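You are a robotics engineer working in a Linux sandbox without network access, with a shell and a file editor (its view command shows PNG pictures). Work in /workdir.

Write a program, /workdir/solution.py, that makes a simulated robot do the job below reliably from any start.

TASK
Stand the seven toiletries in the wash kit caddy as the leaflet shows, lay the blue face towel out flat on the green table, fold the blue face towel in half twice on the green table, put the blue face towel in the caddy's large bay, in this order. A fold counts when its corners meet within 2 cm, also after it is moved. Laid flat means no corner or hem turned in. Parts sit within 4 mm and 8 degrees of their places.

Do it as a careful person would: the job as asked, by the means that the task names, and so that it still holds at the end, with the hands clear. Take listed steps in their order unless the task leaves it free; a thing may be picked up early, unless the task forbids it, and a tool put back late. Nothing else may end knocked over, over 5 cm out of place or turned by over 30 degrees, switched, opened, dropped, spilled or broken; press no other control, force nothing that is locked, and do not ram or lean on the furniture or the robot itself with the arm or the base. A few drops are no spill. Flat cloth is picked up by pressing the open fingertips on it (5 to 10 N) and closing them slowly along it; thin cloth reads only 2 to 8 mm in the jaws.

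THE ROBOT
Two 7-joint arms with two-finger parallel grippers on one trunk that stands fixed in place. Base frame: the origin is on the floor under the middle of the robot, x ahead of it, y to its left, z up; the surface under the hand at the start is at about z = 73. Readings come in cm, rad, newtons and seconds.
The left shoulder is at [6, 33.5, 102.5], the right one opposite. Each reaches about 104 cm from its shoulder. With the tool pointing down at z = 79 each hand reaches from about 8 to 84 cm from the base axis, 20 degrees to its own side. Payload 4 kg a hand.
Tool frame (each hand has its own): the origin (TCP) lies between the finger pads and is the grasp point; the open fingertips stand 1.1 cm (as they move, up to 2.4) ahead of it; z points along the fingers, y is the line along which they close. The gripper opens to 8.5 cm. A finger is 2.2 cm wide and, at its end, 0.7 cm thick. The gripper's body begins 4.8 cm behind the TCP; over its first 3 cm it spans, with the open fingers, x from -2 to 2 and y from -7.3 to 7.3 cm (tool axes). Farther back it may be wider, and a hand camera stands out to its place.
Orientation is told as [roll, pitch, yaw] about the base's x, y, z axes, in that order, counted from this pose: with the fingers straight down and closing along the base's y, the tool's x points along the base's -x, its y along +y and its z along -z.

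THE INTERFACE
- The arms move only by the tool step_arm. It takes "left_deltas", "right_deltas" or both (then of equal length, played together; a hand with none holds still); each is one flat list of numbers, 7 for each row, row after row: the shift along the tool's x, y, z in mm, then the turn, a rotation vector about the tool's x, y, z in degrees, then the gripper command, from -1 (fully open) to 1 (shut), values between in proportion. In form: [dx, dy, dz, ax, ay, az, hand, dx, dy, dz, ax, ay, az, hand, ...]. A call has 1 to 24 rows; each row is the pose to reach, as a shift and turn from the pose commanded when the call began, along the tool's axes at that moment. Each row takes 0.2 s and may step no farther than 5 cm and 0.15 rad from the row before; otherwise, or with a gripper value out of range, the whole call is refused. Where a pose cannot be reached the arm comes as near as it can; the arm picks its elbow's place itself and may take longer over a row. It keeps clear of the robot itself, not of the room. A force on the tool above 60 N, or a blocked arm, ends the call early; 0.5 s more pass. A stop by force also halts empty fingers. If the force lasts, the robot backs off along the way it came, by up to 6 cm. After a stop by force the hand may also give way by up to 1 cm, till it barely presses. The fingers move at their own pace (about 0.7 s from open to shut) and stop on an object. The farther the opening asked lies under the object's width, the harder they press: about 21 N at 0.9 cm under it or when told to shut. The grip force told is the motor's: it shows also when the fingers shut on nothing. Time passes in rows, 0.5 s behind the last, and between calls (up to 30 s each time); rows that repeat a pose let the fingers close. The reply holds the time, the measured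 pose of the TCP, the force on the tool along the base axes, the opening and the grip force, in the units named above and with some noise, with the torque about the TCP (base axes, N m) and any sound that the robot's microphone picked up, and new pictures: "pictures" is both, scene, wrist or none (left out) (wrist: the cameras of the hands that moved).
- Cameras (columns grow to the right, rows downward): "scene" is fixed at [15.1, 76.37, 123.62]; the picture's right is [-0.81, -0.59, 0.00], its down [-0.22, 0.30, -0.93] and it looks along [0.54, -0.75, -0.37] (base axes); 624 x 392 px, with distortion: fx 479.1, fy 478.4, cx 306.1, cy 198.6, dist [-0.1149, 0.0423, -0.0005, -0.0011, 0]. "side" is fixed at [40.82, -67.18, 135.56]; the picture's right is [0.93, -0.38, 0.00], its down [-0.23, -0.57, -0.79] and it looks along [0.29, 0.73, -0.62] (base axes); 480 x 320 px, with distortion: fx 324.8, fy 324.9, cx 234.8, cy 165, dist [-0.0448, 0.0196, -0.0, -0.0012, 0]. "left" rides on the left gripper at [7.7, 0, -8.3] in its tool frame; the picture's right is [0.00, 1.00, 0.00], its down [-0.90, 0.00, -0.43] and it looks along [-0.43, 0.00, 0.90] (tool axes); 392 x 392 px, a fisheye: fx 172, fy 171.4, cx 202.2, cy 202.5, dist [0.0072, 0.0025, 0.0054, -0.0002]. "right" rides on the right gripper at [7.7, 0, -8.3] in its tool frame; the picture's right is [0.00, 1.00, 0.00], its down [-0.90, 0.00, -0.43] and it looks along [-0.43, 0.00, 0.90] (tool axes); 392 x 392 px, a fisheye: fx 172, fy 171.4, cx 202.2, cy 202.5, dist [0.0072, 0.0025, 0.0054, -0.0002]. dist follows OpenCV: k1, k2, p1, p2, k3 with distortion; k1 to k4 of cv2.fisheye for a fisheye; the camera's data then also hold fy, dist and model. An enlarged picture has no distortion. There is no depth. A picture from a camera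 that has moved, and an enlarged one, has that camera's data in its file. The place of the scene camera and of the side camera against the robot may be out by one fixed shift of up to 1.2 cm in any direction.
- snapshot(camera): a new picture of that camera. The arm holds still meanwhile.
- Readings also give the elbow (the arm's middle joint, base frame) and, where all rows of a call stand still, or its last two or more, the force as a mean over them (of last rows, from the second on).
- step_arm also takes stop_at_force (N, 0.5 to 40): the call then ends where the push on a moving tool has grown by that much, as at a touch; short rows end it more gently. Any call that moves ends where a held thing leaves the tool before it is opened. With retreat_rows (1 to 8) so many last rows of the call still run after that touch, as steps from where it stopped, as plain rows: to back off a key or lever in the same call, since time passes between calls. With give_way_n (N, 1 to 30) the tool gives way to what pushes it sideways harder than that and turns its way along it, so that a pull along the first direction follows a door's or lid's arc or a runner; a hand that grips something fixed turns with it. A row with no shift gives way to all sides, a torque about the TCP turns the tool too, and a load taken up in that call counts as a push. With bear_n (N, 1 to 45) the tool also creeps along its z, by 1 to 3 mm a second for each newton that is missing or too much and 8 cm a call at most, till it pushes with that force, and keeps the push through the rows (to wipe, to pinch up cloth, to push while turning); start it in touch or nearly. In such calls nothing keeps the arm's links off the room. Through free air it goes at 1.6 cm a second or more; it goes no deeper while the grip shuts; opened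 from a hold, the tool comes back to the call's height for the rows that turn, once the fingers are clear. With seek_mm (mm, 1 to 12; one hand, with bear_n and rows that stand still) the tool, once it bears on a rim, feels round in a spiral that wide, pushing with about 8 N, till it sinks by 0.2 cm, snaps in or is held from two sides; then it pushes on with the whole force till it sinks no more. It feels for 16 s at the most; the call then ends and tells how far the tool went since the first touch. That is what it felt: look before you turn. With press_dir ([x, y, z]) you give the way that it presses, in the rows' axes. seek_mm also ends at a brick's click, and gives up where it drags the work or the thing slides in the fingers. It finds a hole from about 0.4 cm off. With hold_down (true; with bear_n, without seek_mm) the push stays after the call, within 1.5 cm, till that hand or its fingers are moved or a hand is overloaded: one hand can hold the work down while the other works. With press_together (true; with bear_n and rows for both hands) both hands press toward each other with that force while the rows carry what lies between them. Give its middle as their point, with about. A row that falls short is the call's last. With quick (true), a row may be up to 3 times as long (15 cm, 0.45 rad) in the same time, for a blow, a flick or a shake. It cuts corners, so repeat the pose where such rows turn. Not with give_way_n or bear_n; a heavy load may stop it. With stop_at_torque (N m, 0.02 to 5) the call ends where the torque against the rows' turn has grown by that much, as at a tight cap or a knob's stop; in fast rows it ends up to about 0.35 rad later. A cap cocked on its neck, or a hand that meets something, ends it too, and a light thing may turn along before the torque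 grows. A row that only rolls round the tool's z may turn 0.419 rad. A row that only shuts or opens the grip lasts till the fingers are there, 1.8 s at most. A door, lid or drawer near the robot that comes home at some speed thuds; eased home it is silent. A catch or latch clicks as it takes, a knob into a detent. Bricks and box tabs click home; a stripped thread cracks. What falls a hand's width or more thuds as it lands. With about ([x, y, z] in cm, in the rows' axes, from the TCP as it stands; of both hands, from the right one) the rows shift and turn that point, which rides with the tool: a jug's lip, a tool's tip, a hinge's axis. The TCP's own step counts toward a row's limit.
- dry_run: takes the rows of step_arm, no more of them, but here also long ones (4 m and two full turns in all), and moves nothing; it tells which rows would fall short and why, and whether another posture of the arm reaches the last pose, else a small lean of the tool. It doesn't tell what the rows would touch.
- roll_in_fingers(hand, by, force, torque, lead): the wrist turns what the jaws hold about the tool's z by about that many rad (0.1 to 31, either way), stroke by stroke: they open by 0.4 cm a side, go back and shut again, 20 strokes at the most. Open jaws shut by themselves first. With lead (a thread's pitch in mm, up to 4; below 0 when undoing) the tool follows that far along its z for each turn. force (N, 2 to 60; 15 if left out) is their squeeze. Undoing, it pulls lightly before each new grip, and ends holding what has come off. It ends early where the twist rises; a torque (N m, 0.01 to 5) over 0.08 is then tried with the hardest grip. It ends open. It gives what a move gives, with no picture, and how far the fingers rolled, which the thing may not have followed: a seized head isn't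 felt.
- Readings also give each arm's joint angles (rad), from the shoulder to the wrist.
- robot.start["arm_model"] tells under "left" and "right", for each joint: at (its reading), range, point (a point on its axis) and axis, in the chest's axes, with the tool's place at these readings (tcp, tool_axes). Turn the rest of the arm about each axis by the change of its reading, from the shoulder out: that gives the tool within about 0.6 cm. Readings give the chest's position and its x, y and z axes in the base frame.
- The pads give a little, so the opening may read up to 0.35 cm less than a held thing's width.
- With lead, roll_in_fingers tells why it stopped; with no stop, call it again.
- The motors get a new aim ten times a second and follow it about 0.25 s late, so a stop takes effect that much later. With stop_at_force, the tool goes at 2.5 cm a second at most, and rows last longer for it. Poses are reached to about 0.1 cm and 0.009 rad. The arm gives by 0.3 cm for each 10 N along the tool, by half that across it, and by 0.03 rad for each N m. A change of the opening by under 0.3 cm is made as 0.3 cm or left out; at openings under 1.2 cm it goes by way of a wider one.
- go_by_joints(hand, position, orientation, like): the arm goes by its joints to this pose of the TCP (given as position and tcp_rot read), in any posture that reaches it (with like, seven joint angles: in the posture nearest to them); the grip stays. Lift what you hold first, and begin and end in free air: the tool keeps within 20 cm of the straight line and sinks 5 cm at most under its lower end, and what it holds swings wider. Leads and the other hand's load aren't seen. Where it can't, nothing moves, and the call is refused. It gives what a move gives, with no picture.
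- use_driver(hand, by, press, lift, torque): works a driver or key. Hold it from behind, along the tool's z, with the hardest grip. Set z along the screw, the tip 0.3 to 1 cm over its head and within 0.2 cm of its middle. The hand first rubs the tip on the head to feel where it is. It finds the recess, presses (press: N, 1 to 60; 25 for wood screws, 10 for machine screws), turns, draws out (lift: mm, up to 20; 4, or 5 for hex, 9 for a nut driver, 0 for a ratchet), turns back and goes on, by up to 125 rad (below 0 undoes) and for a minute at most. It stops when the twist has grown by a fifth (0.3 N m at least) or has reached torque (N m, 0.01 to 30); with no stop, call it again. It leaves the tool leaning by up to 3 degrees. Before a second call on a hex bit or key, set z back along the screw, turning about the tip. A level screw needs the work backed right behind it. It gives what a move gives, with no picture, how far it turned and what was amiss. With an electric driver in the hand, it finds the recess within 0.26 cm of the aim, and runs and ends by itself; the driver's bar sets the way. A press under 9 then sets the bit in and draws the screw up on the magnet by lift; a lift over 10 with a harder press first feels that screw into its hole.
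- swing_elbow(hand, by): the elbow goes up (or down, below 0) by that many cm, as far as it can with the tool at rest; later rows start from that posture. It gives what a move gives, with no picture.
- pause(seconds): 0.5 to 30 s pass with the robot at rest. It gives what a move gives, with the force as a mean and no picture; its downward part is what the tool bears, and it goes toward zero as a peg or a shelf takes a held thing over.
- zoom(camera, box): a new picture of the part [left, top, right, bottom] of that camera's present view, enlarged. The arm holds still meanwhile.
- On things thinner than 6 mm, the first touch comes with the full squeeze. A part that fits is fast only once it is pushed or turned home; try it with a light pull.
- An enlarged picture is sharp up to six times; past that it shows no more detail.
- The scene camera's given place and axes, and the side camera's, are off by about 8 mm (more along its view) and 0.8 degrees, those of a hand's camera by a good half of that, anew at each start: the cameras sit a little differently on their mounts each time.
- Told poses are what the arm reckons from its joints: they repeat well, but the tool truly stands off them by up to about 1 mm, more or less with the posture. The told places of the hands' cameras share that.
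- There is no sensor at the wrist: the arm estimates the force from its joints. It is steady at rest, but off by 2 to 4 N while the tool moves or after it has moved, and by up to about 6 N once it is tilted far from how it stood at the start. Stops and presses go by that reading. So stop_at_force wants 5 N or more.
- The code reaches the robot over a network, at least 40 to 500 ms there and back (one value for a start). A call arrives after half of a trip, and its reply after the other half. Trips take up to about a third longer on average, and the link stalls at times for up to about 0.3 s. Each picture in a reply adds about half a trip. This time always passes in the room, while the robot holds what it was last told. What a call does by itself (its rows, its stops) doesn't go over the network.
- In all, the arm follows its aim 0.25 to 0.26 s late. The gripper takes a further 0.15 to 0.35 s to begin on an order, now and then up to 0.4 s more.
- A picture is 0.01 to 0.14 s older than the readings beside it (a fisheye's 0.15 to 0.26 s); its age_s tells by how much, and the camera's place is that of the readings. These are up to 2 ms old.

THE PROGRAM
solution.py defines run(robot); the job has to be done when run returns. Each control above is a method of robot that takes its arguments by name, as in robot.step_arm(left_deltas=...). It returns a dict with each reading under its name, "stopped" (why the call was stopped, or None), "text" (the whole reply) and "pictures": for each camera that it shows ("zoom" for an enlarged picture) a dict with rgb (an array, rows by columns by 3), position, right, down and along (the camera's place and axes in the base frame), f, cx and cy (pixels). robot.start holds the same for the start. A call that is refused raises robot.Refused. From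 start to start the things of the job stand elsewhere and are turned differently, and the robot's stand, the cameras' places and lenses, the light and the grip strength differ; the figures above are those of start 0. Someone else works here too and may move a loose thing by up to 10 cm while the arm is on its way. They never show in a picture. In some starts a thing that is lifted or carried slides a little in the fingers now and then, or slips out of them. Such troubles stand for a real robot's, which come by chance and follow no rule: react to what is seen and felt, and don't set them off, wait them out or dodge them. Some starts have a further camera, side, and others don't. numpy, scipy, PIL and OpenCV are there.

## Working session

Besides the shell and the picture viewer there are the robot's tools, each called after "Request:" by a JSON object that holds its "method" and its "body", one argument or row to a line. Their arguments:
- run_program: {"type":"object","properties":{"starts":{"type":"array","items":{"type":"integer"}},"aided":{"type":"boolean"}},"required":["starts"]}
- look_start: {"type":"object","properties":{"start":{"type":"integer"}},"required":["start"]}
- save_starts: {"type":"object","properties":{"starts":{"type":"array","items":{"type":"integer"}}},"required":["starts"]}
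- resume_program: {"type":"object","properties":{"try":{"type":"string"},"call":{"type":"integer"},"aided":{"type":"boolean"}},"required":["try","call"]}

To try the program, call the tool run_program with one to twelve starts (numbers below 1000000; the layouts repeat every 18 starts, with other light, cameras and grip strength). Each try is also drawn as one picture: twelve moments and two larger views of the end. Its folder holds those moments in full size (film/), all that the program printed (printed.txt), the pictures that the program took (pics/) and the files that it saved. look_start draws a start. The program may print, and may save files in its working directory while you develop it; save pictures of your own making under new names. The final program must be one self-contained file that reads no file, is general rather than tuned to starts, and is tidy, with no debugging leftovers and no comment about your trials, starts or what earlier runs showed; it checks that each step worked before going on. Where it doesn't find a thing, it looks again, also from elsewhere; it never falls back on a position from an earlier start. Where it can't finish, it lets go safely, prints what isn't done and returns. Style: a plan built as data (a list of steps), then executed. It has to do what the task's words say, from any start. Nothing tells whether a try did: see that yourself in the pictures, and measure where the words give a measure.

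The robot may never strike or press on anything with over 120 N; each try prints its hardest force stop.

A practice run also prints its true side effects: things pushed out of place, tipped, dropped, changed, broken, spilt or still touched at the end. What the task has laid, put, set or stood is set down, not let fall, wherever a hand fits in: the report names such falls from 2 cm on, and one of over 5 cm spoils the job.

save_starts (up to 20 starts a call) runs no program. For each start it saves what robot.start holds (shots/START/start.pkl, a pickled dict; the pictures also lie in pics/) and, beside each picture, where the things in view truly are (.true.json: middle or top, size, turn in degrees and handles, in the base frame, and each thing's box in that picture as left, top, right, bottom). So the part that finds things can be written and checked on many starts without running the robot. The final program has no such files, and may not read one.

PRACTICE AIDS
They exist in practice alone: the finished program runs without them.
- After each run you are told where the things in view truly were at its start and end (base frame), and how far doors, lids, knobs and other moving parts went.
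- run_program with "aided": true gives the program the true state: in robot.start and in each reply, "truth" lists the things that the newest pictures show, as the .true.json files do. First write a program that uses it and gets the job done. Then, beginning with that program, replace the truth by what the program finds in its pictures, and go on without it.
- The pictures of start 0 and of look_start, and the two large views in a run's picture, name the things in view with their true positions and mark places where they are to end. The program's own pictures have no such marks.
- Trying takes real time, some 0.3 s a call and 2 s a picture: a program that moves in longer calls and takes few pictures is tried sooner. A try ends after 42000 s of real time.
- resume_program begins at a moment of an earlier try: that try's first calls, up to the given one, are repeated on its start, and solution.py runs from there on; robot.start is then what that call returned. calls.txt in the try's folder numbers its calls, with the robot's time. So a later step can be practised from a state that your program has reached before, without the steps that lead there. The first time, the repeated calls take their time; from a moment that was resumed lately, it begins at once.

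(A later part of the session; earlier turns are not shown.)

```bash
cd /workdir && cat dev/p5_towel.py && cat dev/e6.py dev/dbg.py dev/mk.sh
```

```text
# ---------------------------------------------------------------- seeing the towel

TOWEL = 28.5
LAYER = 0.5


def largest(mask):
    """The largest patch of a mask, with its holes filled."""
    labels, count = ndimage.label(mask)
    if count == 0:
        return mask
    return ndimage.binary_fill_holes(labels == np.argmax(np.bincount(labels[mask])))


def blue_in(job, hand, view, chart, z):
    """Where on a chart a view shows the towel's blue, with its stripes bridged; and where it shows anything."""
    blue, seen = chart.paint(view, z, job.palettes[hand].match(view, "towel"))
    blue = (chart.blurred(blue, 0.1) > 0.5) & seen & ~view.hides(job.others(), chart.at(z))
    return largest(chart.grown(chart.grown(blue, 0.8), -0.8)), seen


def cloth_in(job, hand, view, chart, z):
    """The same with its white hem: all that lies next to the blue and is not green."""
    blue, seen = blue_in(job, hand, view, chart, z)
    around = chart.grown(blue, 5.0) & ~chart.grown(blue, 1.5) & seen
    if not around.any():
        return blue, seen
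    colours = chart.blurred(chart.paint(view, z)[0], 0.07)
    colours = colours * TABLE_GREEN / np.median(colours[around], 0)
    hem = (colours @ [0.35, -1.0, 0.65] > -0.028 * colours.sum(2)) & chart.grown(blue, 1.1)
    return largest(chart.grown(chart.grown(hem | blue, -0.15), 0.15)), seen


class Shape:
    """The towel's outline from above. Its corners: near left, near right, far right, far left."""

    def __init__(self, chart, mask):
        self.chart, self.mask, self.confirmed = chart, mask, False
        self.area = mask.sum() * chart.cell ** 2
        if self.area < 60:
            raise Trouble("the towel was not found")
        self.middle = chart.xy[mask].mean(0)
        cells = max(cv2.findContours(np.uint8(mask), cv2.RETR_EXTERNAL, cv2.CHAIN_APPROX_NONE)[0], key=len)[:, 0]
        points = ndimage.gaussian_filter1d(chart.xy[cells[:, 1], cells[:, 0]], 1.0, axis=0, mode="wrap")
        way = np.r_[0, np.cumsum(np.linalg.norm(np.diff(points, axis=0), axis=1))]
        self.points = np.column_stack([np.interp(np.arange(0, way[-1], 0.1), way, values) for values in points.T])
        angle = wrapped(np.radians(cv2.minAreaRect(np.float32(self.points))[2]), np.pi / 2)
        outward = heading(angle + np.pi * np.array([0.75, -0.75, -0.25, 0.25])).T
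        self.corners = self.points[(self.points @ outward.T).argmax(0)] + 0.15 * outward
        self.sides = np.linalg.norm(self.corners - np.roll(self.corners, -1, 0), axis=1)
        self.left = unit(self.corners[3] - self.corners[2])
        self.far = -left_of(self.left)

    def is_rectangle(self, depth, width, within):
        """Whether it is a full rectangle of about this size."""
        diagonals = np.linalg.norm(self.corners[:2] - self.corners[2:], axis=1)
        misses = np.r_[self.sides - [width, depth, width, depth], (diagonals - np.hypot(depth, width)) / 1.3]
        log('rectangle',misses,round(self.area/(depth*width),3))  #DBG
        return np.abs(misses).max() < within and abs(self.area - depth * width) < 0.7 * within * (depth + width)

    def tips(self):
        """The outline's pointed places, each with how much it looks like a corner of the cloth."""
        def bend(steps):
            back, on = (np.roll(self.points, k, 0) - self.points for k in (steps, -steps))
            return np.pi - np.abs(wrapped(np.arctan2(*on.T) - np.arctan2(*back.T)))

        convex = self.chart.value(self.chart.blurred(self.mask, 0.5), self.points) < 0.45
        pointed = np.minimum((bend(6) + bend(11)) / 2, 1.45) * convex + 0.05 * bend(8)
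        found = (pointed == ndimage.maximum_filter1d(pointed, 21, mode="wrap")) & (pointed > 0.4)
        return list(zip(np.flatnonzero(found), pointed[found]))

    def hem_ends(self):
        """The two tips that seem most to be the ends of one hem: for each hand, a tip and the way into it."""
        cloth, pairs = self.chart.xy[self.mask][::25], []
        far_hem_bonus = 0.7 if self.area < 0.8 * TOWEL ** 2 else -0.2
        for (first, first_merit), (second, second_merit) in itertools.combinations(self.tips(), 2):
            ends = sorted((first, second), key=lambda index: -self.points[index, 1])
            left, right = self.points[ends]
            length, slant = np.linalg.norm(left - right), abs(angle_of(left - right) - np.pi / 2)
            way_round = 0.1 * abs(wrapped(second - first, len(self.points)))
            nearer = ((cloth - right) @ left_of(left - right) > 0).mean()
            if 13 < length < TOWEL + 2 and slant < 1.1:
                pairs.append((1.5 * (first_merit + second_merit) + 0.15 * length - 3.5 * max(slant - 0.4, 0)
                              - 0.1 * max(way_round - TOWEL - 2, 0) - 3 * max(min(nearer, 1 - nearer), 0.25)
                              + far_hem_bonus * nearer, ends))
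        log('pairs',[(round(m,2),self.points[e].ravel()) for m,e in sorted(pairs)[::-1][:3]])  #DBG
        if not pairs:
            raise Trouble("no two corners of the towel were found")
        return {hand: (self.points[index], unit(np.take(self.points, [index - 12, index + 12], 0, mode="wrap").mean(0)
                                                - self.points[index]))
                for hand, index in zip(HANDS, max(pairs)[1])}


def watch_from(job, hand, middle):
    """A view of the towel from a hand's own side."""
    return job.view_from([middle[0] + 2, middle[1] + 17 * SIDE[hand], TABLE + 31], np.pi * SIDE[hand],
                         block([*middle, TABLE + 1], [18, 18, 1]), hand)


def see_towel(job, middle):
    """Measures the towel's outline as what both hands' cameras agree on."""
    before = job.towel
    for _ in range(2):
        chart = Chart(middle - 24, middle + 24, 0.08)
        views = {hand: watch_from(job, hand, middle) for hand in HANDS}
        masks, seen = zip(*(cloth_in(job, hand, view, chart, TABLE + 0.3) for hand, view in views.items()))
        job.towel = Shape(chart, largest(np.any(masks, 0) & np.all(np.array(masks) | ~np.array(seen), 0)))
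        towel_log(job)  #DBG
        if np.abs(job.towel.points - middle).max() < 20.0:
            break
        middle = job.towel.middle
    job.towel.confirmed = before is not None and np.abs(job.towel.corners - before.corners).max() < 0.4


def corner_below(job, hand, index):
    """Measures a corner of the outline anew, from the hand that holds cloth near it."""
    corner = job.towel.corners[index]
    outward = unit(corner - job.towel.corners[index - 1]) + unit(corner - job.towel.corners[index - 3])
    chart = Chart(corner - 6, corner + 6, 0.06)
    view = job.body.look(hand, block([*corner, TABLE], [6, 6, 0]))
    cloth, seen = cloth_in(job, hand, view, chart, TABLE + 0.4)
    points = chart.xy[cloth & seen & (np.linalg.norm(chart.xy - corner, axis=2) < 3.0)]
    found = points[(points @ outward).argmax()] + 0.1 * outward if len(points) else corner
    corner_log(index, found, corner)  #DBG
    return found if np.linalg.norm(found - corner) < 2.7 else corner


def free_square(chart, free):
    """The middle of the place where the spread towel has most room round it."""
    cost = chart.xy @ [0.1, 0.3]
    for margin, weight in ((0.5, 1.0), (2.5, 0.5), (4.0, 0.15), (6.0, 0.04)):
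        side = TOWEL + 2 * margin
        cost += weight * side ** 2 * ndimage.uniform_filter(1.0 - free, round(side / chart.cell) | 1, mode="nearest")
    return next(chart.peaks(-cost, 1, 1.0))[0]


def find_towel(job):
    """Finds the towel, and a free part of the green table for the work."""
    job.park("left")
    x, y = job.caddy.place[:2]
    for place in ((x - 8, y + 30), (x - 4, y + 42), (x - 14, y + 14)):
        chart = Chart((22, y + 4), (98, y + 68), 0.25)
        view = job.view_from([min(place[0], 54), place[1], TABLE + 42], -1.57, block([*place, TABLE], [42, 36, 0]))
        cloth, _ = cloth_in(job, "right", view, chart, TABLE)
        if cloth.sum() * chart.cell ** 2 > 100:
            green, seen = chart.paint(view, TABLE, job.palettes["right"].match(view, "table"))
            free = (chart.blurred(green, 0.5) > 0.3) & seen | chart.grown(cloth, 1.5)
            job.work_place = free_square(chart, free)
            log('work place',job.work_place)  #DBG
            return see_towel(job, chart.xy[cloth].mean(0))
    raise Trouble("the towel was not found")


# ---------------------------------------------------------------- handling the towel

def towel_pose(job, hand, xy, z, yaw, lean=(0.0, 0.0)):
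    """The pose that puts the shut fingertips at a place, within reach."""
    arm = job.body.arms[hand]
    leaned = arm.in_reach(tips_at(make_pose(xy, z, yaw, lean)))
    return tips_at(make_pose(xy, z, yaw, leaned[3:5]))


class Pinch:
    """A grip on the towel's edge: one finger comes down on the table, the other on the cloth."""

    def __init__(self, job, hand, xy, inward, yaw, opening, thickness, lean):
        self.hand, self.xy, self.inward, self.opening, self.lean = hand, xy, inward, opening, lean
        tips = make_pose(xy, TABLE, yaw, lean_toward(inward, lean))
        tips[3:5] = job.body.arms[hand].in_reach(tips_at(raised(tips, 1.5), opening), level=True)[3:5]
        tilt = np.abs(axes_of(tips)[2])
        height = 1.1 * tilt[0] + max((opening / 2 + 0.7) * tilt[1], thickness - opening / 2 * tilt[1])
        self.pose = tips_at(raised(tips, height), opening)

    def still_there(self, job):
        """Whether the towel lies under the hovering hand as it was measured."""
        chart = Chart(self.xy - 5, self.xy + 5, 0.1)
        view = job.body.look(self.hand, block([*self.xy, TABLE], [5, 5, 0]))
        blue, seen = blue_in(job, self.hand, view, chart, TABLE + 0.4)
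        expected = job.towel.chart.value(job.towel.mask, chart.xy) > 0.5
        log('hover',self.hand,(blue == expected)[seen].mean(),seen.mean())  #DBG
        return (blue == expected)[seen].mean() > 0.7

    def rolling_shut(self, pose, thickness):
        """Rows that keep one fingertip still on the cloth while the other slides up to it on the table."""
        def half_way(opening, lean):
            return opening / 2 * np.append(self.inward * np.cos(lean), np.sin(lean))

        inner, rows = tips_of(pose, self.opening)[:3] + half_way(self.opening, self.lean), []
        for opening in np.arange(self.opening - 0.35, thickness + 1.19, -0.35):
            lean = np.arcsin(thickness / (opening + 0.7))
            tips = inner - half_way(opening, lean)
            leaned = make_pose(tips, tips[2], pose[5], self.pose[3:5] + lean_toward(self.inward, lean - self.lean))
            rows.append(np.append(tips_at(leaned, opening), opening))
        return rows + 2 * rows[-1:]


def press_on(job, pinches):
    """Presses the open fingertips down."""
    body, arms = job.body, job.body.arms
    for each in pinches:
        job.go(each.hand, raised(each.pose, 9.0), each.pose[5], each.opening)
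        each.pose[5] = arms[each.hand].unwound(each.pose)[5]
    if not job.towel.confirmed and not all(each.still_there(job) for each in pinches):
        raise Trouble("the towel has moved")
    body.move({each.hand: raised(each.pose, 3.0) for each in pinches}, step=2.0)
    body.follow({each.hand: raised(each.pose, 0.2) for each in pinches}, step=0.5, stop_at_force=12)
    if max(arms[each.hand].pose[2] - each.pose[2] for each in pinches) > 2.5:
        raise Trouble("something is in the way of the fingers")
    body.follow({each.hand: arms[each.hand].pose for each in pinches}, rows=3, bear_n=7)


def take_up(job, hands):
    """Eases the shut fingers off the table; tells where their tips are."""
    arms = job.body.arms
    job.body.follow({hand: raised(arms[hand].pose, 0.9) for hand in hands}, rows=2)
    log('GRIPS',[arms[hand].opening for hand in hands])  #DBG
    holds_cloth(job, hands)
    return {hand: tips_of(arms[hand].pose)[:2] for hand in hands}


def pinch(job, pinches, shift):
    """Closes the pressed fingertips slowly along the cloth, while the hands move in by `shift`."""
    press_on(job, pinches)
    job.body.follow({each.hand: shifted(job.body.arms[each.hand].pose, shift * each.inward) for each in pinches},
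                    0.0, rows=8, bear_n=7)
    return take_up(job, [each.hand for each in pinches])


def holds_cloth(job, hands):
    if min(job.body.arms[hand].opening for hand in hands) < 0.1:
        raise Trouble("the towel is not in the fingers")


def lead(job, legs, step=2.2):
    """Moves hands that hold the towel."""
    job.body.move(legs, step=step, within=1.5)
    holds_cloth(job, legs)


def let_go(job, outward, opening, sweep=0.0):
    """Opens each hand by its outer finger, strokes the pinched end flat with the inner one, and rises."""
    body, arms = job.body, job.body.arms
    body.follow({hand: shifted(arms[hand].pose, way * (opening - arms[hand].opening) / 2)
                 for hand, way in outward.items()}, opening, rows=3)
    if sweep:
        body.follow({hand: shifted(arms[hand].pose, way * sweep) for hand, way in outward.items()}, step=0.6)
    body.move({hand: arms[hand].in_reach(raised(arms[hand].pose, 7.0)) for hand in outward}, step=1.5, within=2.0)


def arc(job, hand, start, end, yaw):
    """Poses that take the fingertips over in an arch, from one place to just short of another."""
    shares = np.linspace(0, 1, 17)[1:-1]
    points = start + np.outer(shares, end - start) + np.outer(11.0 * np.sin(np.pi * shares) ** 0.9, UP)
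    return [towel_pose(job, hand, point, point[2], yaw) for point in points]


def lay_out(job, attempt):
    """Lifts the towel by the ends of one hem and draws it out over the table, that hem first."""
    towel = job.towel
    ends, pinches = towel.hem_ends(), []
    true_ends({h: e[0] for h, e in ends.items()})  #DBG
    along = unit(ends["left"][0] - ends["right"][0])
    way = np.sign((towel.middle - ends["right"][0]) @ left_of(along))
    spread = towel.area > 0.8 * TOWEL ** 2
    for hand, (tip, into) in ends.items():
        turn, straight = -SIDE[hand] * way, angle_of(-SIDE[hand] * along)
        hem = heading(straight + np.clip(wrapped(angle_of(into) - turn * np.pi / 4 - straight), -0.45, 0.45))
        side, yaw = turn * left_of(hem), angle_of(-SIDE[hand] * hem) - np.pi / 2 + np.pi * SIDE[hand]
        deeper = 0.3 * (attempt % 3)
        pinches.append(Pinch(job, hand, tip + 1.8 * hem + 1.2 * side, side, yaw + np.pi / 2 * SIDE[hand], 4.2, LAYER, 0.05)
                       if spread else Pinch(job, hand, tip + (1.6 + deeper) * (hem + side), hem, yaw, 5.0, LAYER, 0.1))
    held = pinch(job, pinches, 1.7 if spread else 1.0)
    x, y = job.work_place

    def both(ahead, z, span):
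        return {hand: towel_pose(job, hand, (x + way * ahead, y + SIDE[hand] * span / 2), TABLE + z,
                                 np.pi * SIDE[hand] * (1.5 if spread else 1.0),
                                 lean_toward(heading(0.0), 0.0 if spread else 0.15 * way)) for hand in HANDS}

    lead(job, {hand: raised(job.body.arms[hand].pose, 8.0) for hand in HANDS})
    lead(job, both(-13, 31, max(np.linalg.norm(held["left"] - held["right"]), 19.0)), step=1.6)
    taut = job.body.follow(both(-14.6, 31, TOWEL - (3.5 if spread else 5.5)), step=0.5, stop_at_force=14)
    job.body.rest(1.0)
    span = job.left.pose[1] - job.right.pose[1] - (0.6 if taut else 0.0)
    log('span',span,taut)  #DBG
    last = 10.0 if spread else 11.4
    legs = [both(ahead, z, span) for ahead, z in ((-14.6, 28), (-7.6, 21), (6.4, 7), (last - 1.5, 2), (last, 0.8))]
    lead(job, {hand: [poses[hand] for poses in legs] for hand in HANDS})
    let_go(job, {hand: way * heading(0.0) if spread else heading(SIDE[hand] * np.pi / 2) for hand in HANDS},
           2.2, 2.0 if spread else 3.0)
    see_towel(job, job.work_place)


def is_flat(towel):
    return towel.is_rectangle(28.6, 28.9, 1.2)


def fold_away(job, attempt):
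    """Both hands lay the near corners on the far ones, a little to the right, where the second fold evens it out."""
    towel = job.towel
    along = unit(towel.corners[0] - towel.corners[1])
    inward = -left_of(along)
    yaws = {hand: angle_of(inward) + 1.5 * np.pi * SIDE[hand] for hand in HANDS}
    held = pinch(job, [Pinch(job, hand, corner + 1.2 * inward - 1.8 * SIDE[hand] * along, inward,
                             yaws[hand], 4.2, LAYER, 0.05) for hand, corner in zip(HANDS, towel.corners)], 1.7)
    span = np.linalg.norm(held["left"] - held["right"])

    def ends(far_left, far_right):
        left = unit(far_left - far_right)
        middle = (far_left + far_right) / 2 + 3.0 * left_of(left) - 0.8 * left
        return {hand: np.append(middle + SIDE[hand] * span / 2 * left, TABLE + 1.3) for hand in HANDS}

    lead(job, {hand: arc(job, hand, np.append(held[hand], TABLE + 0.4), end - np.append(towel.far, 0), yaws[hand])
               for hand, end in ends(towel.corners[3], towel.corners[2]).items()}, step=4.5)
    lead(job, {hand: towel_pose(job, hand, end, end[2], yaws[hand])
               for hand, end in ends(corner_below(job, "left", 3), corner_below(job, "right", 2)).items()}, step=0.8)
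    towel_log(job,'hang')  #DBG
    let_go(job, dict.fromkeys(HANDS, towel.far), 2.5, V('sweep1',0.0))
    see_towel(job, towel.middle + 5 * towel.far)


def fold_across(job, attempt):
    """The left hand lays the left end of the folded towel on its right end."""
    towel = job.towel
    yaw, back = angle_of(towel.far) + np.pi, 4.5
    down_left, down_right = (unit(towel.corners[near] - towel.corners[far]) for near, far in ((0, 3), (1, 2)))
    job.rise("right", TABLE + 20)
    job.go("right", shifted(job.right.pose, [-6.0, -20.0]))
    held = pinch(job, [Pinch(job, "left", towel.corners[3] + back * down_left - 1.7 * towel.left, -towel.left,
                             yaw, 4.6, 2.2 * LAYER, 0.17)], 1.6)["left"]
    offset = back * down_right + 5.4 * towel.left
    lead(job, {"left": arc(job, "left", np.append(held, TABLE + 0.5),
                           np.append(towel.corners[2] + offset + towel.left, TABLE + 2.5), yaw)}, step=4.5)
    lead(job, {"left": towel_pose(job, "left", corner_below(job, "left", 2) + offset, TABLE + 2.5, yaw)}, step=0.8)
    towel_log(job,'hang')  #DBG
    let_go(job, {"left": -towel.left}, 2.8, 3.5)
    see_towel(job, towel.middle - 7 * towel.left)


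def put_in_bay(job, attempt):
    """The right hand takes all layers by their open edge and lays the towel in the large bay, its fold first."""
    towel, caddy, arm = job.towel, job.caddy, job.right
    job.park("left")
    back, opening = V('back3',5.0), V('w3',7.0)
    edge = towel.corners[2] + back * unit(towel.corners[1] - towel.corners[2])
    grip = Pinch(job, "right", edge + (opening / 2 - 0.5) * towel.left, towel.left, angle_of(towel.far) - np.pi,
                 opening, 3.8 * LAYER, 1.5 / (opening + 0.7))
    press_on(job, [grip])
    job.body.play({"right": grip.rolling_shut(arm.pose, 3 * LAYER)}, bear_n=7)
    job.body.follow({"right": shifted(arm.pose, 0.3 * towel.left)}, 0.0, rows=4)
    held = take_up(job, ["right"])["right"]
    if arm.opening < 1.1:
        raise Trouble("not all layers of the towel are in the fingers")
    lead(job, {"right": [towel_pose(job, "right", held + aside * towel.left, TABLE + z, arm.pose[5],
                                    lean_toward(towel.left, lean))
                         for aside, z, lean in ((1, 5, 0.4), (3, 9, 0.3), (3, 15.5, 0.2))]}, step=1.8)
    towel_log(job,'hang')  #DBG
    ahead, left = BAY_MIDDLE[0] + 7.4 - back, left_of(heading(caddy.place[2]))
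    end = (held - edge) @ towel.left - 7.9
    lead(job, {"right": [towel_pose(job, "right", caddy.at((ahead, aside)), FLOOR + z, caddy.place[2] - np.pi,
                                    lean_toward(left, lean))
                         for aside, z, lean in ((5.5, 15.1, 0.2), (5.5, 11, 0.2), (2.2, 8, 0.3),
                                                (end + 1.2, 4.8, 0.4), (end, 2.0, 0.4))]}, step=1.5)
    towel_log(job,'hang')  #DBG
    job.body.move({"right": towel_pose(job, "right", caddy.at((ahead, end - 1.2)), FLOOR + 2.9, arm.pose[5])}, 4.0,
                  step=0.5, rows=5)
    towel_log(job,'hang')  #DBG
    let_go(job, {"right": -left}, 4.0, V('sweep3',2.5))
    view = job.view_from(caddy.at(BAY_MIDDLE, TABLE + 30), -np.pi, block(caddy.at(BAY_MIDDLE), [12, 12, 0]))
    towel_log(job,'bay')  #DBG

VARIANTS={'sweep1':((0,2.0),3),'w3':((7.0,6.0),1),'sweep3':((2.5,0),2),'back3':((4.5,6.5),4)}
def attempt(job,f,n,ok=lambda job:True):
    for a in range(n):
        try:
            f(job,a)
            if ok(job): return True
            log('NOT OK',f.__name__)
        except Trouble as t:
            log('TROUBLE',t); job.bad.append(f.__name__+':'+str(t)[:30])
            hs=[h for h in HANDS if job.body.arms[h].asked<1]
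            if hs:
                job.body.follow({h:raised(job.body.arms[h].pose,min(0,77-job.body.arms[h].pose[2])) for h in hs},step=2); let_go(job,dict.fromkeys(hs,np.zeros(2)),4.0)
            for h in HANDS: job.rise(h,90)
            see_towel(job,job.towel.middle)
    return False
def run(robot):
    job=Job(robot); job.park('left'); find_caddy(job); match_cameras(job); bad=job.bad=[]
    for thing in job.toiletries:
        for k in range(2):
            try:
                stand_in_caddy(job,thing); break
            except Trouble as t:
                log('TROUBLE',t); bad.append(str(t)[:40]); job.body.look('right',block(job.right.pose[:3]-3*UP,[9,9,4]))
                if job.right.asked<job.right.opening-.1:
                    job.body.follow({'right':raised(job.right.pose,-9)},step=.4,stop_at_force=7)
                job.body.grip(['right'],job.right.opening+.8,2); thing.likely=[]
                if is_stowed(job,thing): break
    for t in job.toiletries:
        if not t.stowed and t.name in TRUTH:
            c=np.array(TRUTH[t.name]['centre']); job.view_from([c[0],c[1],c[2]+24],-1.57,block(c,[9,9,0])); t.foot=None
    find_towel(job)
    if attempt(job,lay_out,3,lambda job:is_flat(job.towel)) and attempt(job,fold_away,2):
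        job.towel.is_rectangle(14.4,28.8,1)
        if attempt(job,fold_across,2):
            job.towel.is_rectangle(14.4,14.8,1); attempt(job,put_in_bay,2)
    print(sum(t.stowed for t in job.toiletries),bad)


# ================= development wrapper =================
import builtins as _b, pickle as _pk, time as _tm, traceback as _tb, sys as _sys, os as _os
np.set_printoptions(precision=2, suppress=True, linewidth=220)
_LOG = open('log.txt', 'w'); TRUTH = {}; _PICS = []; _T0 = _tm.time(); _ST = {'t': 0, 'n': 0}
def log(*a): _b.print(*a, file=_LOG, flush=True)
def _stack():
    return '<'.join(f.name for f in _tb.extract_stack()[::-1] if f.filename.endswith('solution.py') and f.name not in ('<genexpr>','look','view_from','stand_in_caddy','_stack','call','play','follow','move','run','_run','_wrapped','<lambda>'))[:60]
class _Proxy:
    def __init__(s, r):
        s._r = r; s.Refused = r.Refused; s.start = dict(r.start); s._note(r.start, 'start')
        if 'arm_model' not in s.start: log('no arm model in start')
    def _note(s, r, name):
        for t in r.get('truth') or []: TRUTH[t['name']] = t
        if 't' in r: _ST['t'] = r['t']
        if 'left_position' in r: _ST['read'] = {k: v for k, v in r.items() if k.startswith(('left_', 'right_'))}
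        for c, p in (r.get('pictures') or {}).items():
            q = dict(p); q['rgb'] = cv2.imencode('.png', p['rgb'][..., ::-1])[1].tobytes()
            with open('pics.pkl', 'ab') as f: _pk.dump(dict(n=_ST['n'], t=_ST['t'], cam=_ST.get('cam', c) if c == 'zoom' else c, kind=c, by=_stack(), pic=q, truth=dict(TRUTH), read=_ST.get('read'), err={k: v.copy() for k, v in _ST.get('err', {}).items()}), f)
    def __getattr__(s, name):
        def call(**k):
            _ST['n'] += 1; _ST['cam'] = k.get('camera')
            try: r = getattr(s._r, name)(**k)
            except s._r.Refused as e:
                _ST['n'] -= 1; log(f'  REFUSED {name} {_stack()}: {e}'); raise
            s._note(r, name); o = ''
            hs = [h for h in HANDS if h + '_deltas' in k or k.get('hand') == h]
            for h in hs:
                if h + '_position' in r: o += f" {h[0].upper()}{np.array(r[h+'_position'])}{np.degrees(r[h+'_tcp_rot']).round().astype(int)} F{np.round(r[h+'_contact_force']).astype(int)} w{r[h+'_grip_width']} g{r[h+'_grip_force']:.0f} q{np.round(r[h+'_joint angles'],1)}"
            if name != 'pause': log(f"#{_ST['n']} {_ST['t']:.0f}s {name[:4]} {_stack()}{o}" + (f" STOP {r['stopped'][:90]}" if r.get('stopped') else '') + ''.join(f' SOUND {v}' for kk, v in r.items() if 'sound' in kk or 'heard' in kk))
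            return r
        return call
_init = Body.__init__
def _binit(s, r): _init(s, r); _ST['err'] = s.camera_error
Body.__init__ = _binit
def print(*a): log('PRINT', *a); _b.print(*a)
_run = run
def run(robot):
    try: _run(_Proxy(robot))
    except Exception: log(_tb.format_exc()); _b.print("X")
    log('wall', round(_tm.time() - _T0), 'sim', _ST['t'], 'cpu', round(_tm.process_time()))
import re as _re
_m = _re.search(r'start(\d+)', _os.getcwd() + ' '.join(_sys.argv)); _K = int(_m[1]) if _m else _os.getpid()
log('cwd', _os.getcwd(), _K)
def V(name, default):
    v = globals().get('VARIANTS', {}).get(name)
    if v is None: return default
    x = v[0][(_K // v[1]) % len(v[0])]; log('VARIANT', name, x); return x
def _C():
    t = TRUTH.get('blue face towel'); return None if t is None else np.array(t['own_corners'])
def towel_log(job, tag=None):
    if tag == 'hang':
        job.body.robot.snapshot(camera='scene')
    c = _C()
    if c is None: return
    t = TRUTH['blue face towel']
    log('TOWEL', tag or '', _stack().split('<')[1 if tag else 2][:11], 'c2', c[2], 'd0', c[0]-c[2], 'd1', c[1]-c[2], 'd3', c[3]-c[2], 'top', t['top_z'], 'open', t['lies_open'], 'quad', (np.array(t['corners'])-c[2])[:,:2].ravel(), 'hands', *(np.array(_ST['read'][h+'_position'])-c[2] for h in HANDS), '|')
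    if not tag: log('SEEN', (job.towel.corners - c[2, :2]).ravel(), 'sides', job.towel.sides, 'area', round(job.towel.area))
    if tag == 'bay': log('BAYPOS', job.caddy.own(c).ravel() - np.tile(BAY_MIDDLE, 4))
def true_ends(ends):
    c = _C()
    if c is None: return ends
    e = {h: np.linalg.norm(c[:, :2] - p, axis=1) for h, p in ends.items()}
    log('ENDS', {h: (int(v.argmin()), round(float(v.min()), 2)) for h, v in e.items()})
    if globals().get('FALLBACK') and (max(v.min() for v in e.values()) > 1.5 or (e['left'].argmin() - e['right'].argmin()) % 2 == 0):
        log('FALLBACK'); return {'right': c[2, :2], 'left': c[3, :2]}
    return ends
def corner_log(i, found, old):
    c = _C()
    if c is not None: log('CORNER', i, 'moved', found - old, 'err', found - c[i, :2], found - c[3 - i, :2])
#!/bin/bash
cd /workdir; cat "$@" > solution.py; python3 -m py_compile solution.py; date
```

```bash
cd /workdir && cat dev/p2_edges.py dev/p3_things.py
```

```text
# ---------------------------------------------------------------- fitting outlines to pictures

def ring(middle, radius, count=32):
    """Points on a level circle, and the directions along it (counterclockwise)."""
    outward = heading(np.linspace(0, 2 * np.pi, count, endpoint=False)).T
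    flat = np.zeros((count, 1))
    return np.stack([middle + np.hstack([radius * outward, flat]), np.hstack([left_of(outward.T).T, flat])], 1)


def stroke(start, end, count=8, spare=0.25):
    """Points on a straight edge, and the direction along it."""
    start, end = np.asarray(start, float), np.asarray(end, float)
    along = unit(end - start)
    points = np.linspace(start + spare * along, end - spare * along, count)
    return np.stack([points, np.tile(along, (count, 1))], 1)


def rectangle(middle, size, count=8, spare=0.25):
    corners = middle + np.array([[1, -1, 0], [1, 1, 0], [-1, 1, 0], [-1, -1, 0]]) * [size[0] / 2, size[1] / 2, 0]
    return np.vstack([stroke(corners[k - 1], corners[k], count, spare) for k in range(4)])


def reverse(outline):
    return outline * [[1.0], [-1.0]]


def placed(outline, origin, axes):
    return outline @ axes.T + [origin, np.zeros(3)]


class Trace:
    """Where a picture shows an outline: the first clear step of colour, coming from its left side."""

    def __init__(self, view, outline, reach):
        points = outline[:, 0]
        pixels = view.project(points)
        along = view.project(points + 0.01 * outline[:, 1]) - pixels
        self.across = -left_of(-along.T).T / np.linalg.norm(along, axis=1, keepdims=True)
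        self.scale = np.abs((points - view.place) @ view.axes[:, 2]) / view.focal[0]
        span = int(np.clip(reach / np.median(self.scale), 2, 60)) + 3
        steps = np.arange(-span, span + 1)
        lines = pixels[:, None] + steps[:, None] * self.across[:, None]
        beside = left_of(self.across.T).T[:, None]
        colours = np.mean([view.sample(lines + k * beside) for k in (-2, -1, 0, 1, 2)], 0)
        change = np.linalg.norm(colours[:, 2:] - colours[:, :-2], axis=2)
        before = np.cumsum(np.maximum(change - 8, 0), 1)
        merit = np.minimum(change, 40 + 0.1 * change)[:, 2:-1] - 0.5 * before[:, :-3]
        rows, best = np.arange(len(points)), merit.argmax(1) + 2
        for _ in range(2):
            best = np.clip(best + (change[rows, best + 1] > change[rows, best]), 1, change.shape[1] - 2)
        low, peak, high = (change[rows, best + k] for k in (-1, 0, 1))
        offset = steps[best + 1] + np.clip(0.5 * (high - low) / np.maximum(2 * peak - low - high, 1e-6), -1, 1)
        self.pixels = pixels + offset[:, None] * self.across
        self.inside = view.shows(lines[:, 0]) & view.shows(lines[:, -1])
        self.found = self.inside & (peak > 12)

    def misses(self, view, outline):
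        """How far each point of the outline lies from the traced edge."""
        return ((view.project(outline[:, 0]) - self.pixels) * self.across).sum(1) * self.scale * self.found


def fit_outlines(scene, guess, reaches, spread=None):
    """Tunes the numbers for which scene(numbers) gives pairs of a view and an outline.

    Returns the numbers and the share of the outlines that then lies on an edge.
    """
    numbers = guess = np.array(guess, float)
    weight = 0.0 if spread is None else 0.02 / np.asarray(spread)
    for reach in reaches:
        traces = [Trace(view, outline, reach) for view, outline in scene(numbers)]

        def misses(values):
            return np.concatenate([trace.misses(*pair) for trace, pair in zip(traces, scene(values))])

        numbers = least_squares(lambda values: np.r_[misses(values), (values - guess) * weight], numbers,
                                loss="cauchy", f_scale=max(0.02, reach / 5), max_nfev=25).x
    found = np.concatenate([trace.found for trace in traces])
    inside = np.concatenate([trace.inside for trace in traces])
    near = np.abs(misses(numbers)) < np.maximum(0.06, np.concatenate([trace.scale for trace in traces]))
    return numbers, float((found & near).sum() / max(inside.sum(), 0.5 * len(inside)))


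def sharpness(view, outline, placings):
    """Rates many placings of an outline's points by the steps of colour across it."""
    along = view.project(outline[:, 0] + 0.01 * outline[:, 1]) - view.project(outline[:, 0])
    x, y = left_of(along.T) / np.linalg.norm(along, axis=1)
    down, right = np.gradient(cv2.GaussianBlur(np.sqrt(np.float32(view.rgb)), (0, 0), 1.5), axis=(0, 1))
    tensor = np.dstack([(right * right).sum(2), (right * down).sum(2), (down * down).sum(2)])
    steps = (view.sample(view.project(placings), tensor) * np.column_stack([x * x, 2 * x * y, y * y])).sum(-1)
    return (1 - 0.35 / (np.sqrt(np.abs(steps)) + 0.35)).mean(-1)


def lattice(steps, counts):
    """All combinations of up to so many steps either way."""
    rows = (step * np.arange(-count, count + 1) for step, count in zip(steps, counts))
    return np.stack(np.meshgrid(*rows), -1).reshape(-1, len(steps))


# ---------------------------------------------------------------- the things of the job

TABLE = 73.0
FLOOR = TABLE + 0.4
RIM = TABLE + 2.4
CAP = 1.4
CADDY_SIZE = (28.2, 19.8)
BAY_MIDDLE, BAY_SIZE = (4.8, 0.0), (17.4, 18.6)
TABLE_GREEN = np.array([0.76, 1.0, 0.89])
COLOURS = {  # hue, how far it may differ, least saturation
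    "green": (140, 22, 0.45), "pink": (322, 22, 0.18), "blue": (217, 11, 0.55), "orange": (32, 16, 0.45),
    "purple": (260, 24, 0.25), "red": (2, 16, 0.42), "towel": (200, 14, 0.38), "table": (152, 26, 0.17)}


class Toiletry:
    """A bottle or a box. Its own axes: x along its width, z up from the middle of its foot."""

    def __init__(self, name, colour, size, socket):
        self.name, self.colour, self.size, self.socket = name, colour, np.array(size), socket
        self.height = size[2]
        self.round = name.endswith("bottle")
        self.top_colour = "white" if self.round else colour
        self.foot, self.axes = None, np.eye(3)
        self.likely, self.stowed = [], False

    def section(self, z, scale=1.0, play=0.0):
        if self.round:
            return ring([0.0, 0.0, z], scale * self.size[0] / 2 + play)
        return rectangle([0.0, 0.0, z], scale * self.size[:2] + 2 * play)

    def top(self):
        return self.section(self.height, 0.745) if self.round else self.section(self.height, play=-0.02)

    def outline(self, eye):
        """Its clear edges, seen from a point above and beside it, in its own axes."""
        def facing(section):
            return ((eye - section[:, 0]) * np.cross(section[:, 1], UP)).sum(1) > 0

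        base, front = self.section(0.03), facing(self.section(0.0))
        edges = [self.top(), base[front], base[front]]
        if self.round:
            edges.append(self.section(self.height - CAP, 0.75)[front])
        for index in np.flatnonzero(front != np.roll(front, 1)):
            low = (base[index - 1, 0] + base[index, 0]) / 2
            if not self.round:
                low[:2] = np.sign(low[:2]) * self.size[:2] / 2
            edges.append(stroke(low, low + UP * (self.height - 3.0), 12))
        return np.vstack(edges)

    def face(self, eye):
        """Points all over the side that is turned toward a point, in its own axes."""
        across, z = (grid.ravel() for grid in np.meshgrid(np.linspace(-1, 1, 17), np.arange(0.25, self.height - 0.3, 0.1)))
        if self.round:
            radius = self.size[0] / 2 * np.interp(self.height - z, [CAP, CAP + 0.5, CAP + 1.3], [0.74, 0.88, 1.0])
            return np.vstack([radius * heading(angle_of(eye) + 0.85 * across), z]).T
        front = np.eye(2)[np.abs(eye[:2]).argmax()] * np.sign(eye[:2])
        return np.column_stack([(front + 0.8 * np.outer(across, left_of(front))) * self.size[:2] / 2, z])

    def hull(self):
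        """Points all round it, where it now is."""
        rounds = [self.section(z)[:, 0] for z in np.linspace(0.0, self.height, 7)]
        if not self.round:
            rounds.append(block([0, 0, self.height / 2], self.size / 2))
        return np.vstack(rounds) @ self.axes.T + self.foot

    def stand(self, xy, yaw=0.0, z=TABLE):
        self.foot, self.axes = np.array([xy[0], xy[1], z]), turned([0.0, 0.0, yaw])


def leaflet():
    """The toiletries in the leaflet's order, each with its socket in the caddy's axes."""
    return [Toiletry("shampoo bottle", "green", (2.8, 2.8, 8.8), (-6.9, 6.6)),
            Toiletry("cologne bottle", "pink", (2.8, 2.8, 8.8), (-6.9, 2.1)),
            Toiletry("mouthwash bottle", "blue", (3.3, 3.3, 7.8), (-6.9, -2.4)),
            Toiletry("lotion bottle", "orange", (2.4, 2.4, 8.0), (-6.9, -6.8)),
            Toiletry("soap box", "purple", (5.0, 2.2, 7.2), (-12.1, 5.6)),
            Toiletry("talc box", "white", (3.8, 2.2, 7.6), (-12.1, -6.0)),
            Toiletry("toothpaste box", "red", (3.0, 2.4, 10.5), (-12.1, -0.6))]


class Caddy:
    """Its own axes: x from the sockets toward the large bay, the origin in its middle."""

    def __init__(self, toiletries):
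        self.toiletries = toiletries
        self.place = np.zeros(3)

    def at(self, spot, z=RIM):
        return np.append(self.place[:2] + turned([0, 0, self.place[2]])[:2, :2] @ spot, z)

    def own(self, points):
        return (np.asarray(points)[..., :2] - self.place[:2]) @ turned([0, 0, self.place[2]])[:2, :2]

    def covers(self, points, margin=0.0):
        return (np.abs(self.own(points)) < np.array(CADDY_SIZE) / 2 + margin).all(-1)

    def sockets(self, toiletries):
        return [reverse(placed(thing.section(0.0, play=0.09), [*thing.socket, 0.0], turned([0, 0, np.pi / 2])))
                for thing in toiletries]

    def edges(self):
        """The rims of the empty sockets and of the deck round them."""
        near, far, half = -CADDY_SIZE[0] / 2, BAY_MIDDLE[0] - BAY_SIZE[0] / 2, CADDY_SIZE[1] / 2
        deck = rectangle([(near + far) / 2, 0.0, 0.0], (far - near, 2 * half), 16, 1.0)
        return np.vstack([deck, *self.sockets(thing for thing in self.toiletries if not thing.stowed)])

    def laid(self, outline, place=None):
        x, y, yaw = self.place if place is None else place
        return placed(outline, [x, y, RIM], turned([0.0, 0.0, yaw]))

    def stencil(self, yaw, cell):
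        """How the caddy looks from above: light, with darker sockets, on a dark ground."""
        half = int(19 / cell)
        image = np.zeros((2 * half + 1,) * 2, np.float32)
        shapes = [(rectangle([0, 0, 0], CADDY_SIZE, spare=0.0), 1.0),
                  *((socket, 0.0) for socket in self.sockets(self.toiletries))]
        for outline, value in shapes:
            cells = self.laid(outline, (0.0, 0.0, yaw))[:, 0, 1::-1] / cell + half
            cv2.fillPoly(image, [np.int32(np.round(cells * 16))], value, shift=4)
        return image


class Chart:
    """A level grid of places, rows along x and columns along y."""

    def __init__(self, low, high, cell):
        self.low, self.cell = np.array(low, float), cell
        self.xy = np.dstack(np.meshgrid(*(np.arange(a, b, cell) for a, b in zip(low, high)), indexing="ij"))

    def at(self, z):
        return np.dstack([self.xy, np.full(self.xy.shape[:2], z)])

    def paint(self, view, z, image=None):
        """What a view shows on this grid at a height, and where it shows anything."""
        points = self.at(z)
        pixels, local = view.project(points), (points - view.place) @ view.axes
        above_fingers = local[..., 1] < 0.16 * local[..., 2]
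        return view.sample(pixels, image), view.shows(pixels) & above_fingers

    def blurred(self, image, radius):
        return cv2.GaussianBlur(np.float32(image), (0, 0), radius / self.cell)

    def grown(self, mask, by):
        """The mask, grown or (below 0) shrunk by so much."""
        if by < 0:
            return ~self.grown(~mask, -by)
        return cv2.distanceTransform(np.uint8(~mask), cv2.DIST_L2, 5) * self.cell <= by

    def value(self, image, xy):
        """The image's values at places."""
        return ndimage.map_coordinates(np.float32(image), np.moveaxis((xy - self.low) / self.cell, -1, 0), order=1)

    def peaks(self, scores, count, apart):
        scores = scores.copy()
        for _ in range(count):
            index = np.unravel_index(scores.argmax(), scores.shape)
            yield self.xy[index], float(scores[index])
            scores[np.linalg.norm(self.xy - self.xy[index], axis=2) < apart] = -np.inf


class Palette:
    """Tells colours apart, with the camera's cast taken out by the green of the table."""

    def __init__(self, table_colour=TABLE_GREEN):
        self.gain = np.float32(TABLE_GREEN * table_colour[1] / table_colour)

    def match(self, view, colour):
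        """An image that tells, from 0 to 1, where the view has that colour."""
        rgb = cv2.GaussianBlur(np.float32(view.rgb), (0, 0), 0.6) * self.gain / 255
        hue, saturation, value = np.moveaxis(cv2.cvtColor(rgb, cv2.COLOR_RGB2HSV), -1, 0)
        if colour == "white":
            bright = np.clip(1.1 * np.median(value), 0.3, 0.45)
            return np.clip((0.2 - saturation) / 0.06, 0, 1) * np.clip((value - bright) / 0.12, 0, 1)
        middle, width, least = COLOURS[colour]
        return (np.clip(3 - 3 * np.abs(wrapped(hue - middle, 360)) / (1.2 * width), 0, 1)
                * np.clip((saturation - least) / 0.1 + 0.5, 0, 1) * (value > 0.12))


def spot_caddy(caddy, view):
    """The caddy's rough place in a wide picture, and how well it matches."""
    chart = Chart((10, -75), (105, 45), 0.3)
    colours, seen = chart.paint(view, RIM)
    light = colours.min(2)
    light = np.where(seen, light, np.median(light[seen])).astype(np.float32)
    light = chart.blurred(light, 0.2) - 0.8 * chart.blurred(light, 2.5)
    best = (-1.0, None)
    for yaw in np.arange(-np.pi, np.pi, 0.04):
        stencil = caddy.stencil(yaw, chart.cell)
        stencil = chart.blurred(stencil, 0.2) - 0.8 * chart.blurred(stencil, 2.5)
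        _, score, _, (column, row) = cv2.minMaxLoc(cv2.matchTemplate(light, stencil, cv2.TM_CCOEFF_NORMED))
        if score > best[0]:
            best = (score, np.append(chart.xy[row + len(stencil) // 2, column + len(stencil) // 2], yaw))
    return best[1], best[0]


def standing_scores(thing, views, chart, palette):
    """For each place, how much the views look as if the thing stood there."""
    tops, bodies, shadows, counts = [], [], [], []
    radius = 0.37 * thing.size[0] if thing.round else 0.5 * thing.size[1]
    for view in views:
        colour = palette.match(view, thing.colour)
        top, seen = chart.paint(view, TABLE + thing.height, palette.match(view, thing.top_colour))
        tops.append(seen * (chart.blurred(top, 0.6 * radius) - 0.7 * chart.blurred(top, 1.2 * thing.size[0])))
        column = [chart.paint(view, TABLE + z, colour)[0] for z in np.linspace(1, thing.height - 1.5, 4)]
        bodies.append(seen * chart.blurred(np.mean(column, 0), 0.5 * thing.size[1]))
        shadows.append(np.where(seen, top, 1.0))
        counts.append(seen)
    count = np.maximum(np.sum(counts, 0), 1.5)
    common = chart.blurred(np.min(shadows, 0) * np.any(counts, 0), 1.2)
    around = np.max([np.roll(common, np.round(5.5 * heading(angle) / chart.cell).astype(int), (0, 1))
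                     for angle in np.arange(0, 2 * np.pi, 0.5)], 0)
    return np.maximum(np.sum(tops, 0) / count, 0) * np.sqrt(np.sum(bodies, 0) / count) * (1 - 0.85 * around)


def fit_standing(thing, view, palette, xy, z=TABLE, search=2.5):
    """Fits the thing's top near a place. Returns x, y and yaw, or None if it does not stand there."""
    chart = Chart(np.array(xy) - search - 4, np.array(xy) + search + 4, 0.06)
    top_colour = palette.match(view, thing.top_colour)
    colours, lid = (chart.paint(view, z + thing.height, image)[0] for image in (view.rgb, top_colour))
    slope = np.linalg.norm(np.gradient(chart.blurred(colours, 0.06), axis=(0, 1)), axis=(0, 3))
    edges, half = chart.blurred(np.minimum(slope, 8.0) / 8.0, 0.08), int(4 / chart.cell)
    best = (-np.inf, None)
    for yaw in [0.0] if thing.round else np.arange(0, np.pi, 0.06):
        cells = placed(thing.top(), np.zeros(3), turned([0, 0, yaw]))[:, 0, :2] / chart.cell
        size = np.array(lid.shape) - 2 * half

        def mean_at(image, spots):
            corners = np.round(spots).astype(int) + half
            return np.mean([image[a:a + size[0], b:b + size[1]] for a, b in corners], 0)

        scores = mean_at(edges, cells) + mean_at(lid - edges, 0.8 * cells) - 0.3 * mean_at(lid, 1.25 * cells)
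        index = np.unravel_index(scores.argmax(), scores.shape)
        if scores[index] > best[0]:
            best = (scores[index], np.append(chart.xy[index[0] + half, index[1] + half], yaw))
    found, share = fit_outlines(
        lambda p: [(view, placed(thing.top(), [p[0], p[1], z], turned([0, 0, p[2]])))],
        best[1], (0.2, 0.12), spread=(1, 1, 0.01 if thing.round else 1))
    log('fit_standing',thing.name,found,round(share,2))  #DBG
    fits = share > (0.45 if thing.round else 0.6)
    return found if fits and shows_colours(thing, view, palette, [*found[:2], z], found[2]) else None


def shows_colours(thing, view, palette, foot, yaw):
    """Whether the view has the thing's colours where it would stand."""
    def share(points, colour):
        return view.sample(view.project(points @ turned([0, 0, yaw]).T + foot), palette.match(view, colour)).mean()

    body = np.vstack([thing.section(thing.height - depth, 0.93)[:, 0] for depth in (2.7, 4.0)])
    log('colours',round(share(thing.top()[:, 0] * [0.7, 0.7, 1], thing.top_colour),2),round(share(body, thing.colour),2))  #DBG
    return (share(thing.top()[:, 0] * [0.7, 0.7, 1], thing.top_colour) > 0.65
            and (not thing.round or share(body, thing.colour) > 0.06))


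def still_stands(thing, view, palette):
    """Whether a close view shows the thing's top where it was measured."""
    top = placed(thing.top(), thing.foot, thing.axes)
    _, share = fit_outlines(lambda p: [(view, placed(top, [*p, 0.0], np.eye(3)))], (0, 0), (0.3, 0.12), spread=(1, 1))
    inside = (top[:, 0] + top[:, 0].mean(0)) / 2
    log('still',round(share,2),view.sample(view.project(inside), palette.match(view, "table")).mean())  #DBG
    return share > 0.45 and view.sample(view.project(inside), palette.match(view, "table")).mean() < 0.6


def fit_gripped(thing, view):
    """The foot of a thing that stands between the closed fingers, as the hand's camera sees it."""
    outline = placed(thing.outline((view.place - thing.foot) @ thing.axes), thing.foot, thing.axes)
    shifts = lattice((0.02, 0.02, 0.0), (15, 15, 0))
    scores = sharpness(view, outline, outline[:, 0] + shifts[:, None])
    return thing.foot + shifts[np.argmax(scores - 0.25 * np.linalg.norm(shifts, axis=1))]


def print_of(view, points):
    """The fine pattern, such as lettering, that a view shows at the points; scaled to unit length."""
    scale = np.linalg.norm(points.reshape(-1, 3)[0] - view.place) / view.focal[0]
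    image = np.sqrt(np.float32(view.rgb)).mean(2)
    image = cv2.GaussianBlur(image, (0, 0), 0.04 / scale) - cv2.GaussianBlur(image, (0, 0), 0.13 / scale)
    values = np.tanh(view.sample(view.project(points), image) / 0.5)
    return values / np.linalg.norm(values, axis=-1, keepdims=True)
```

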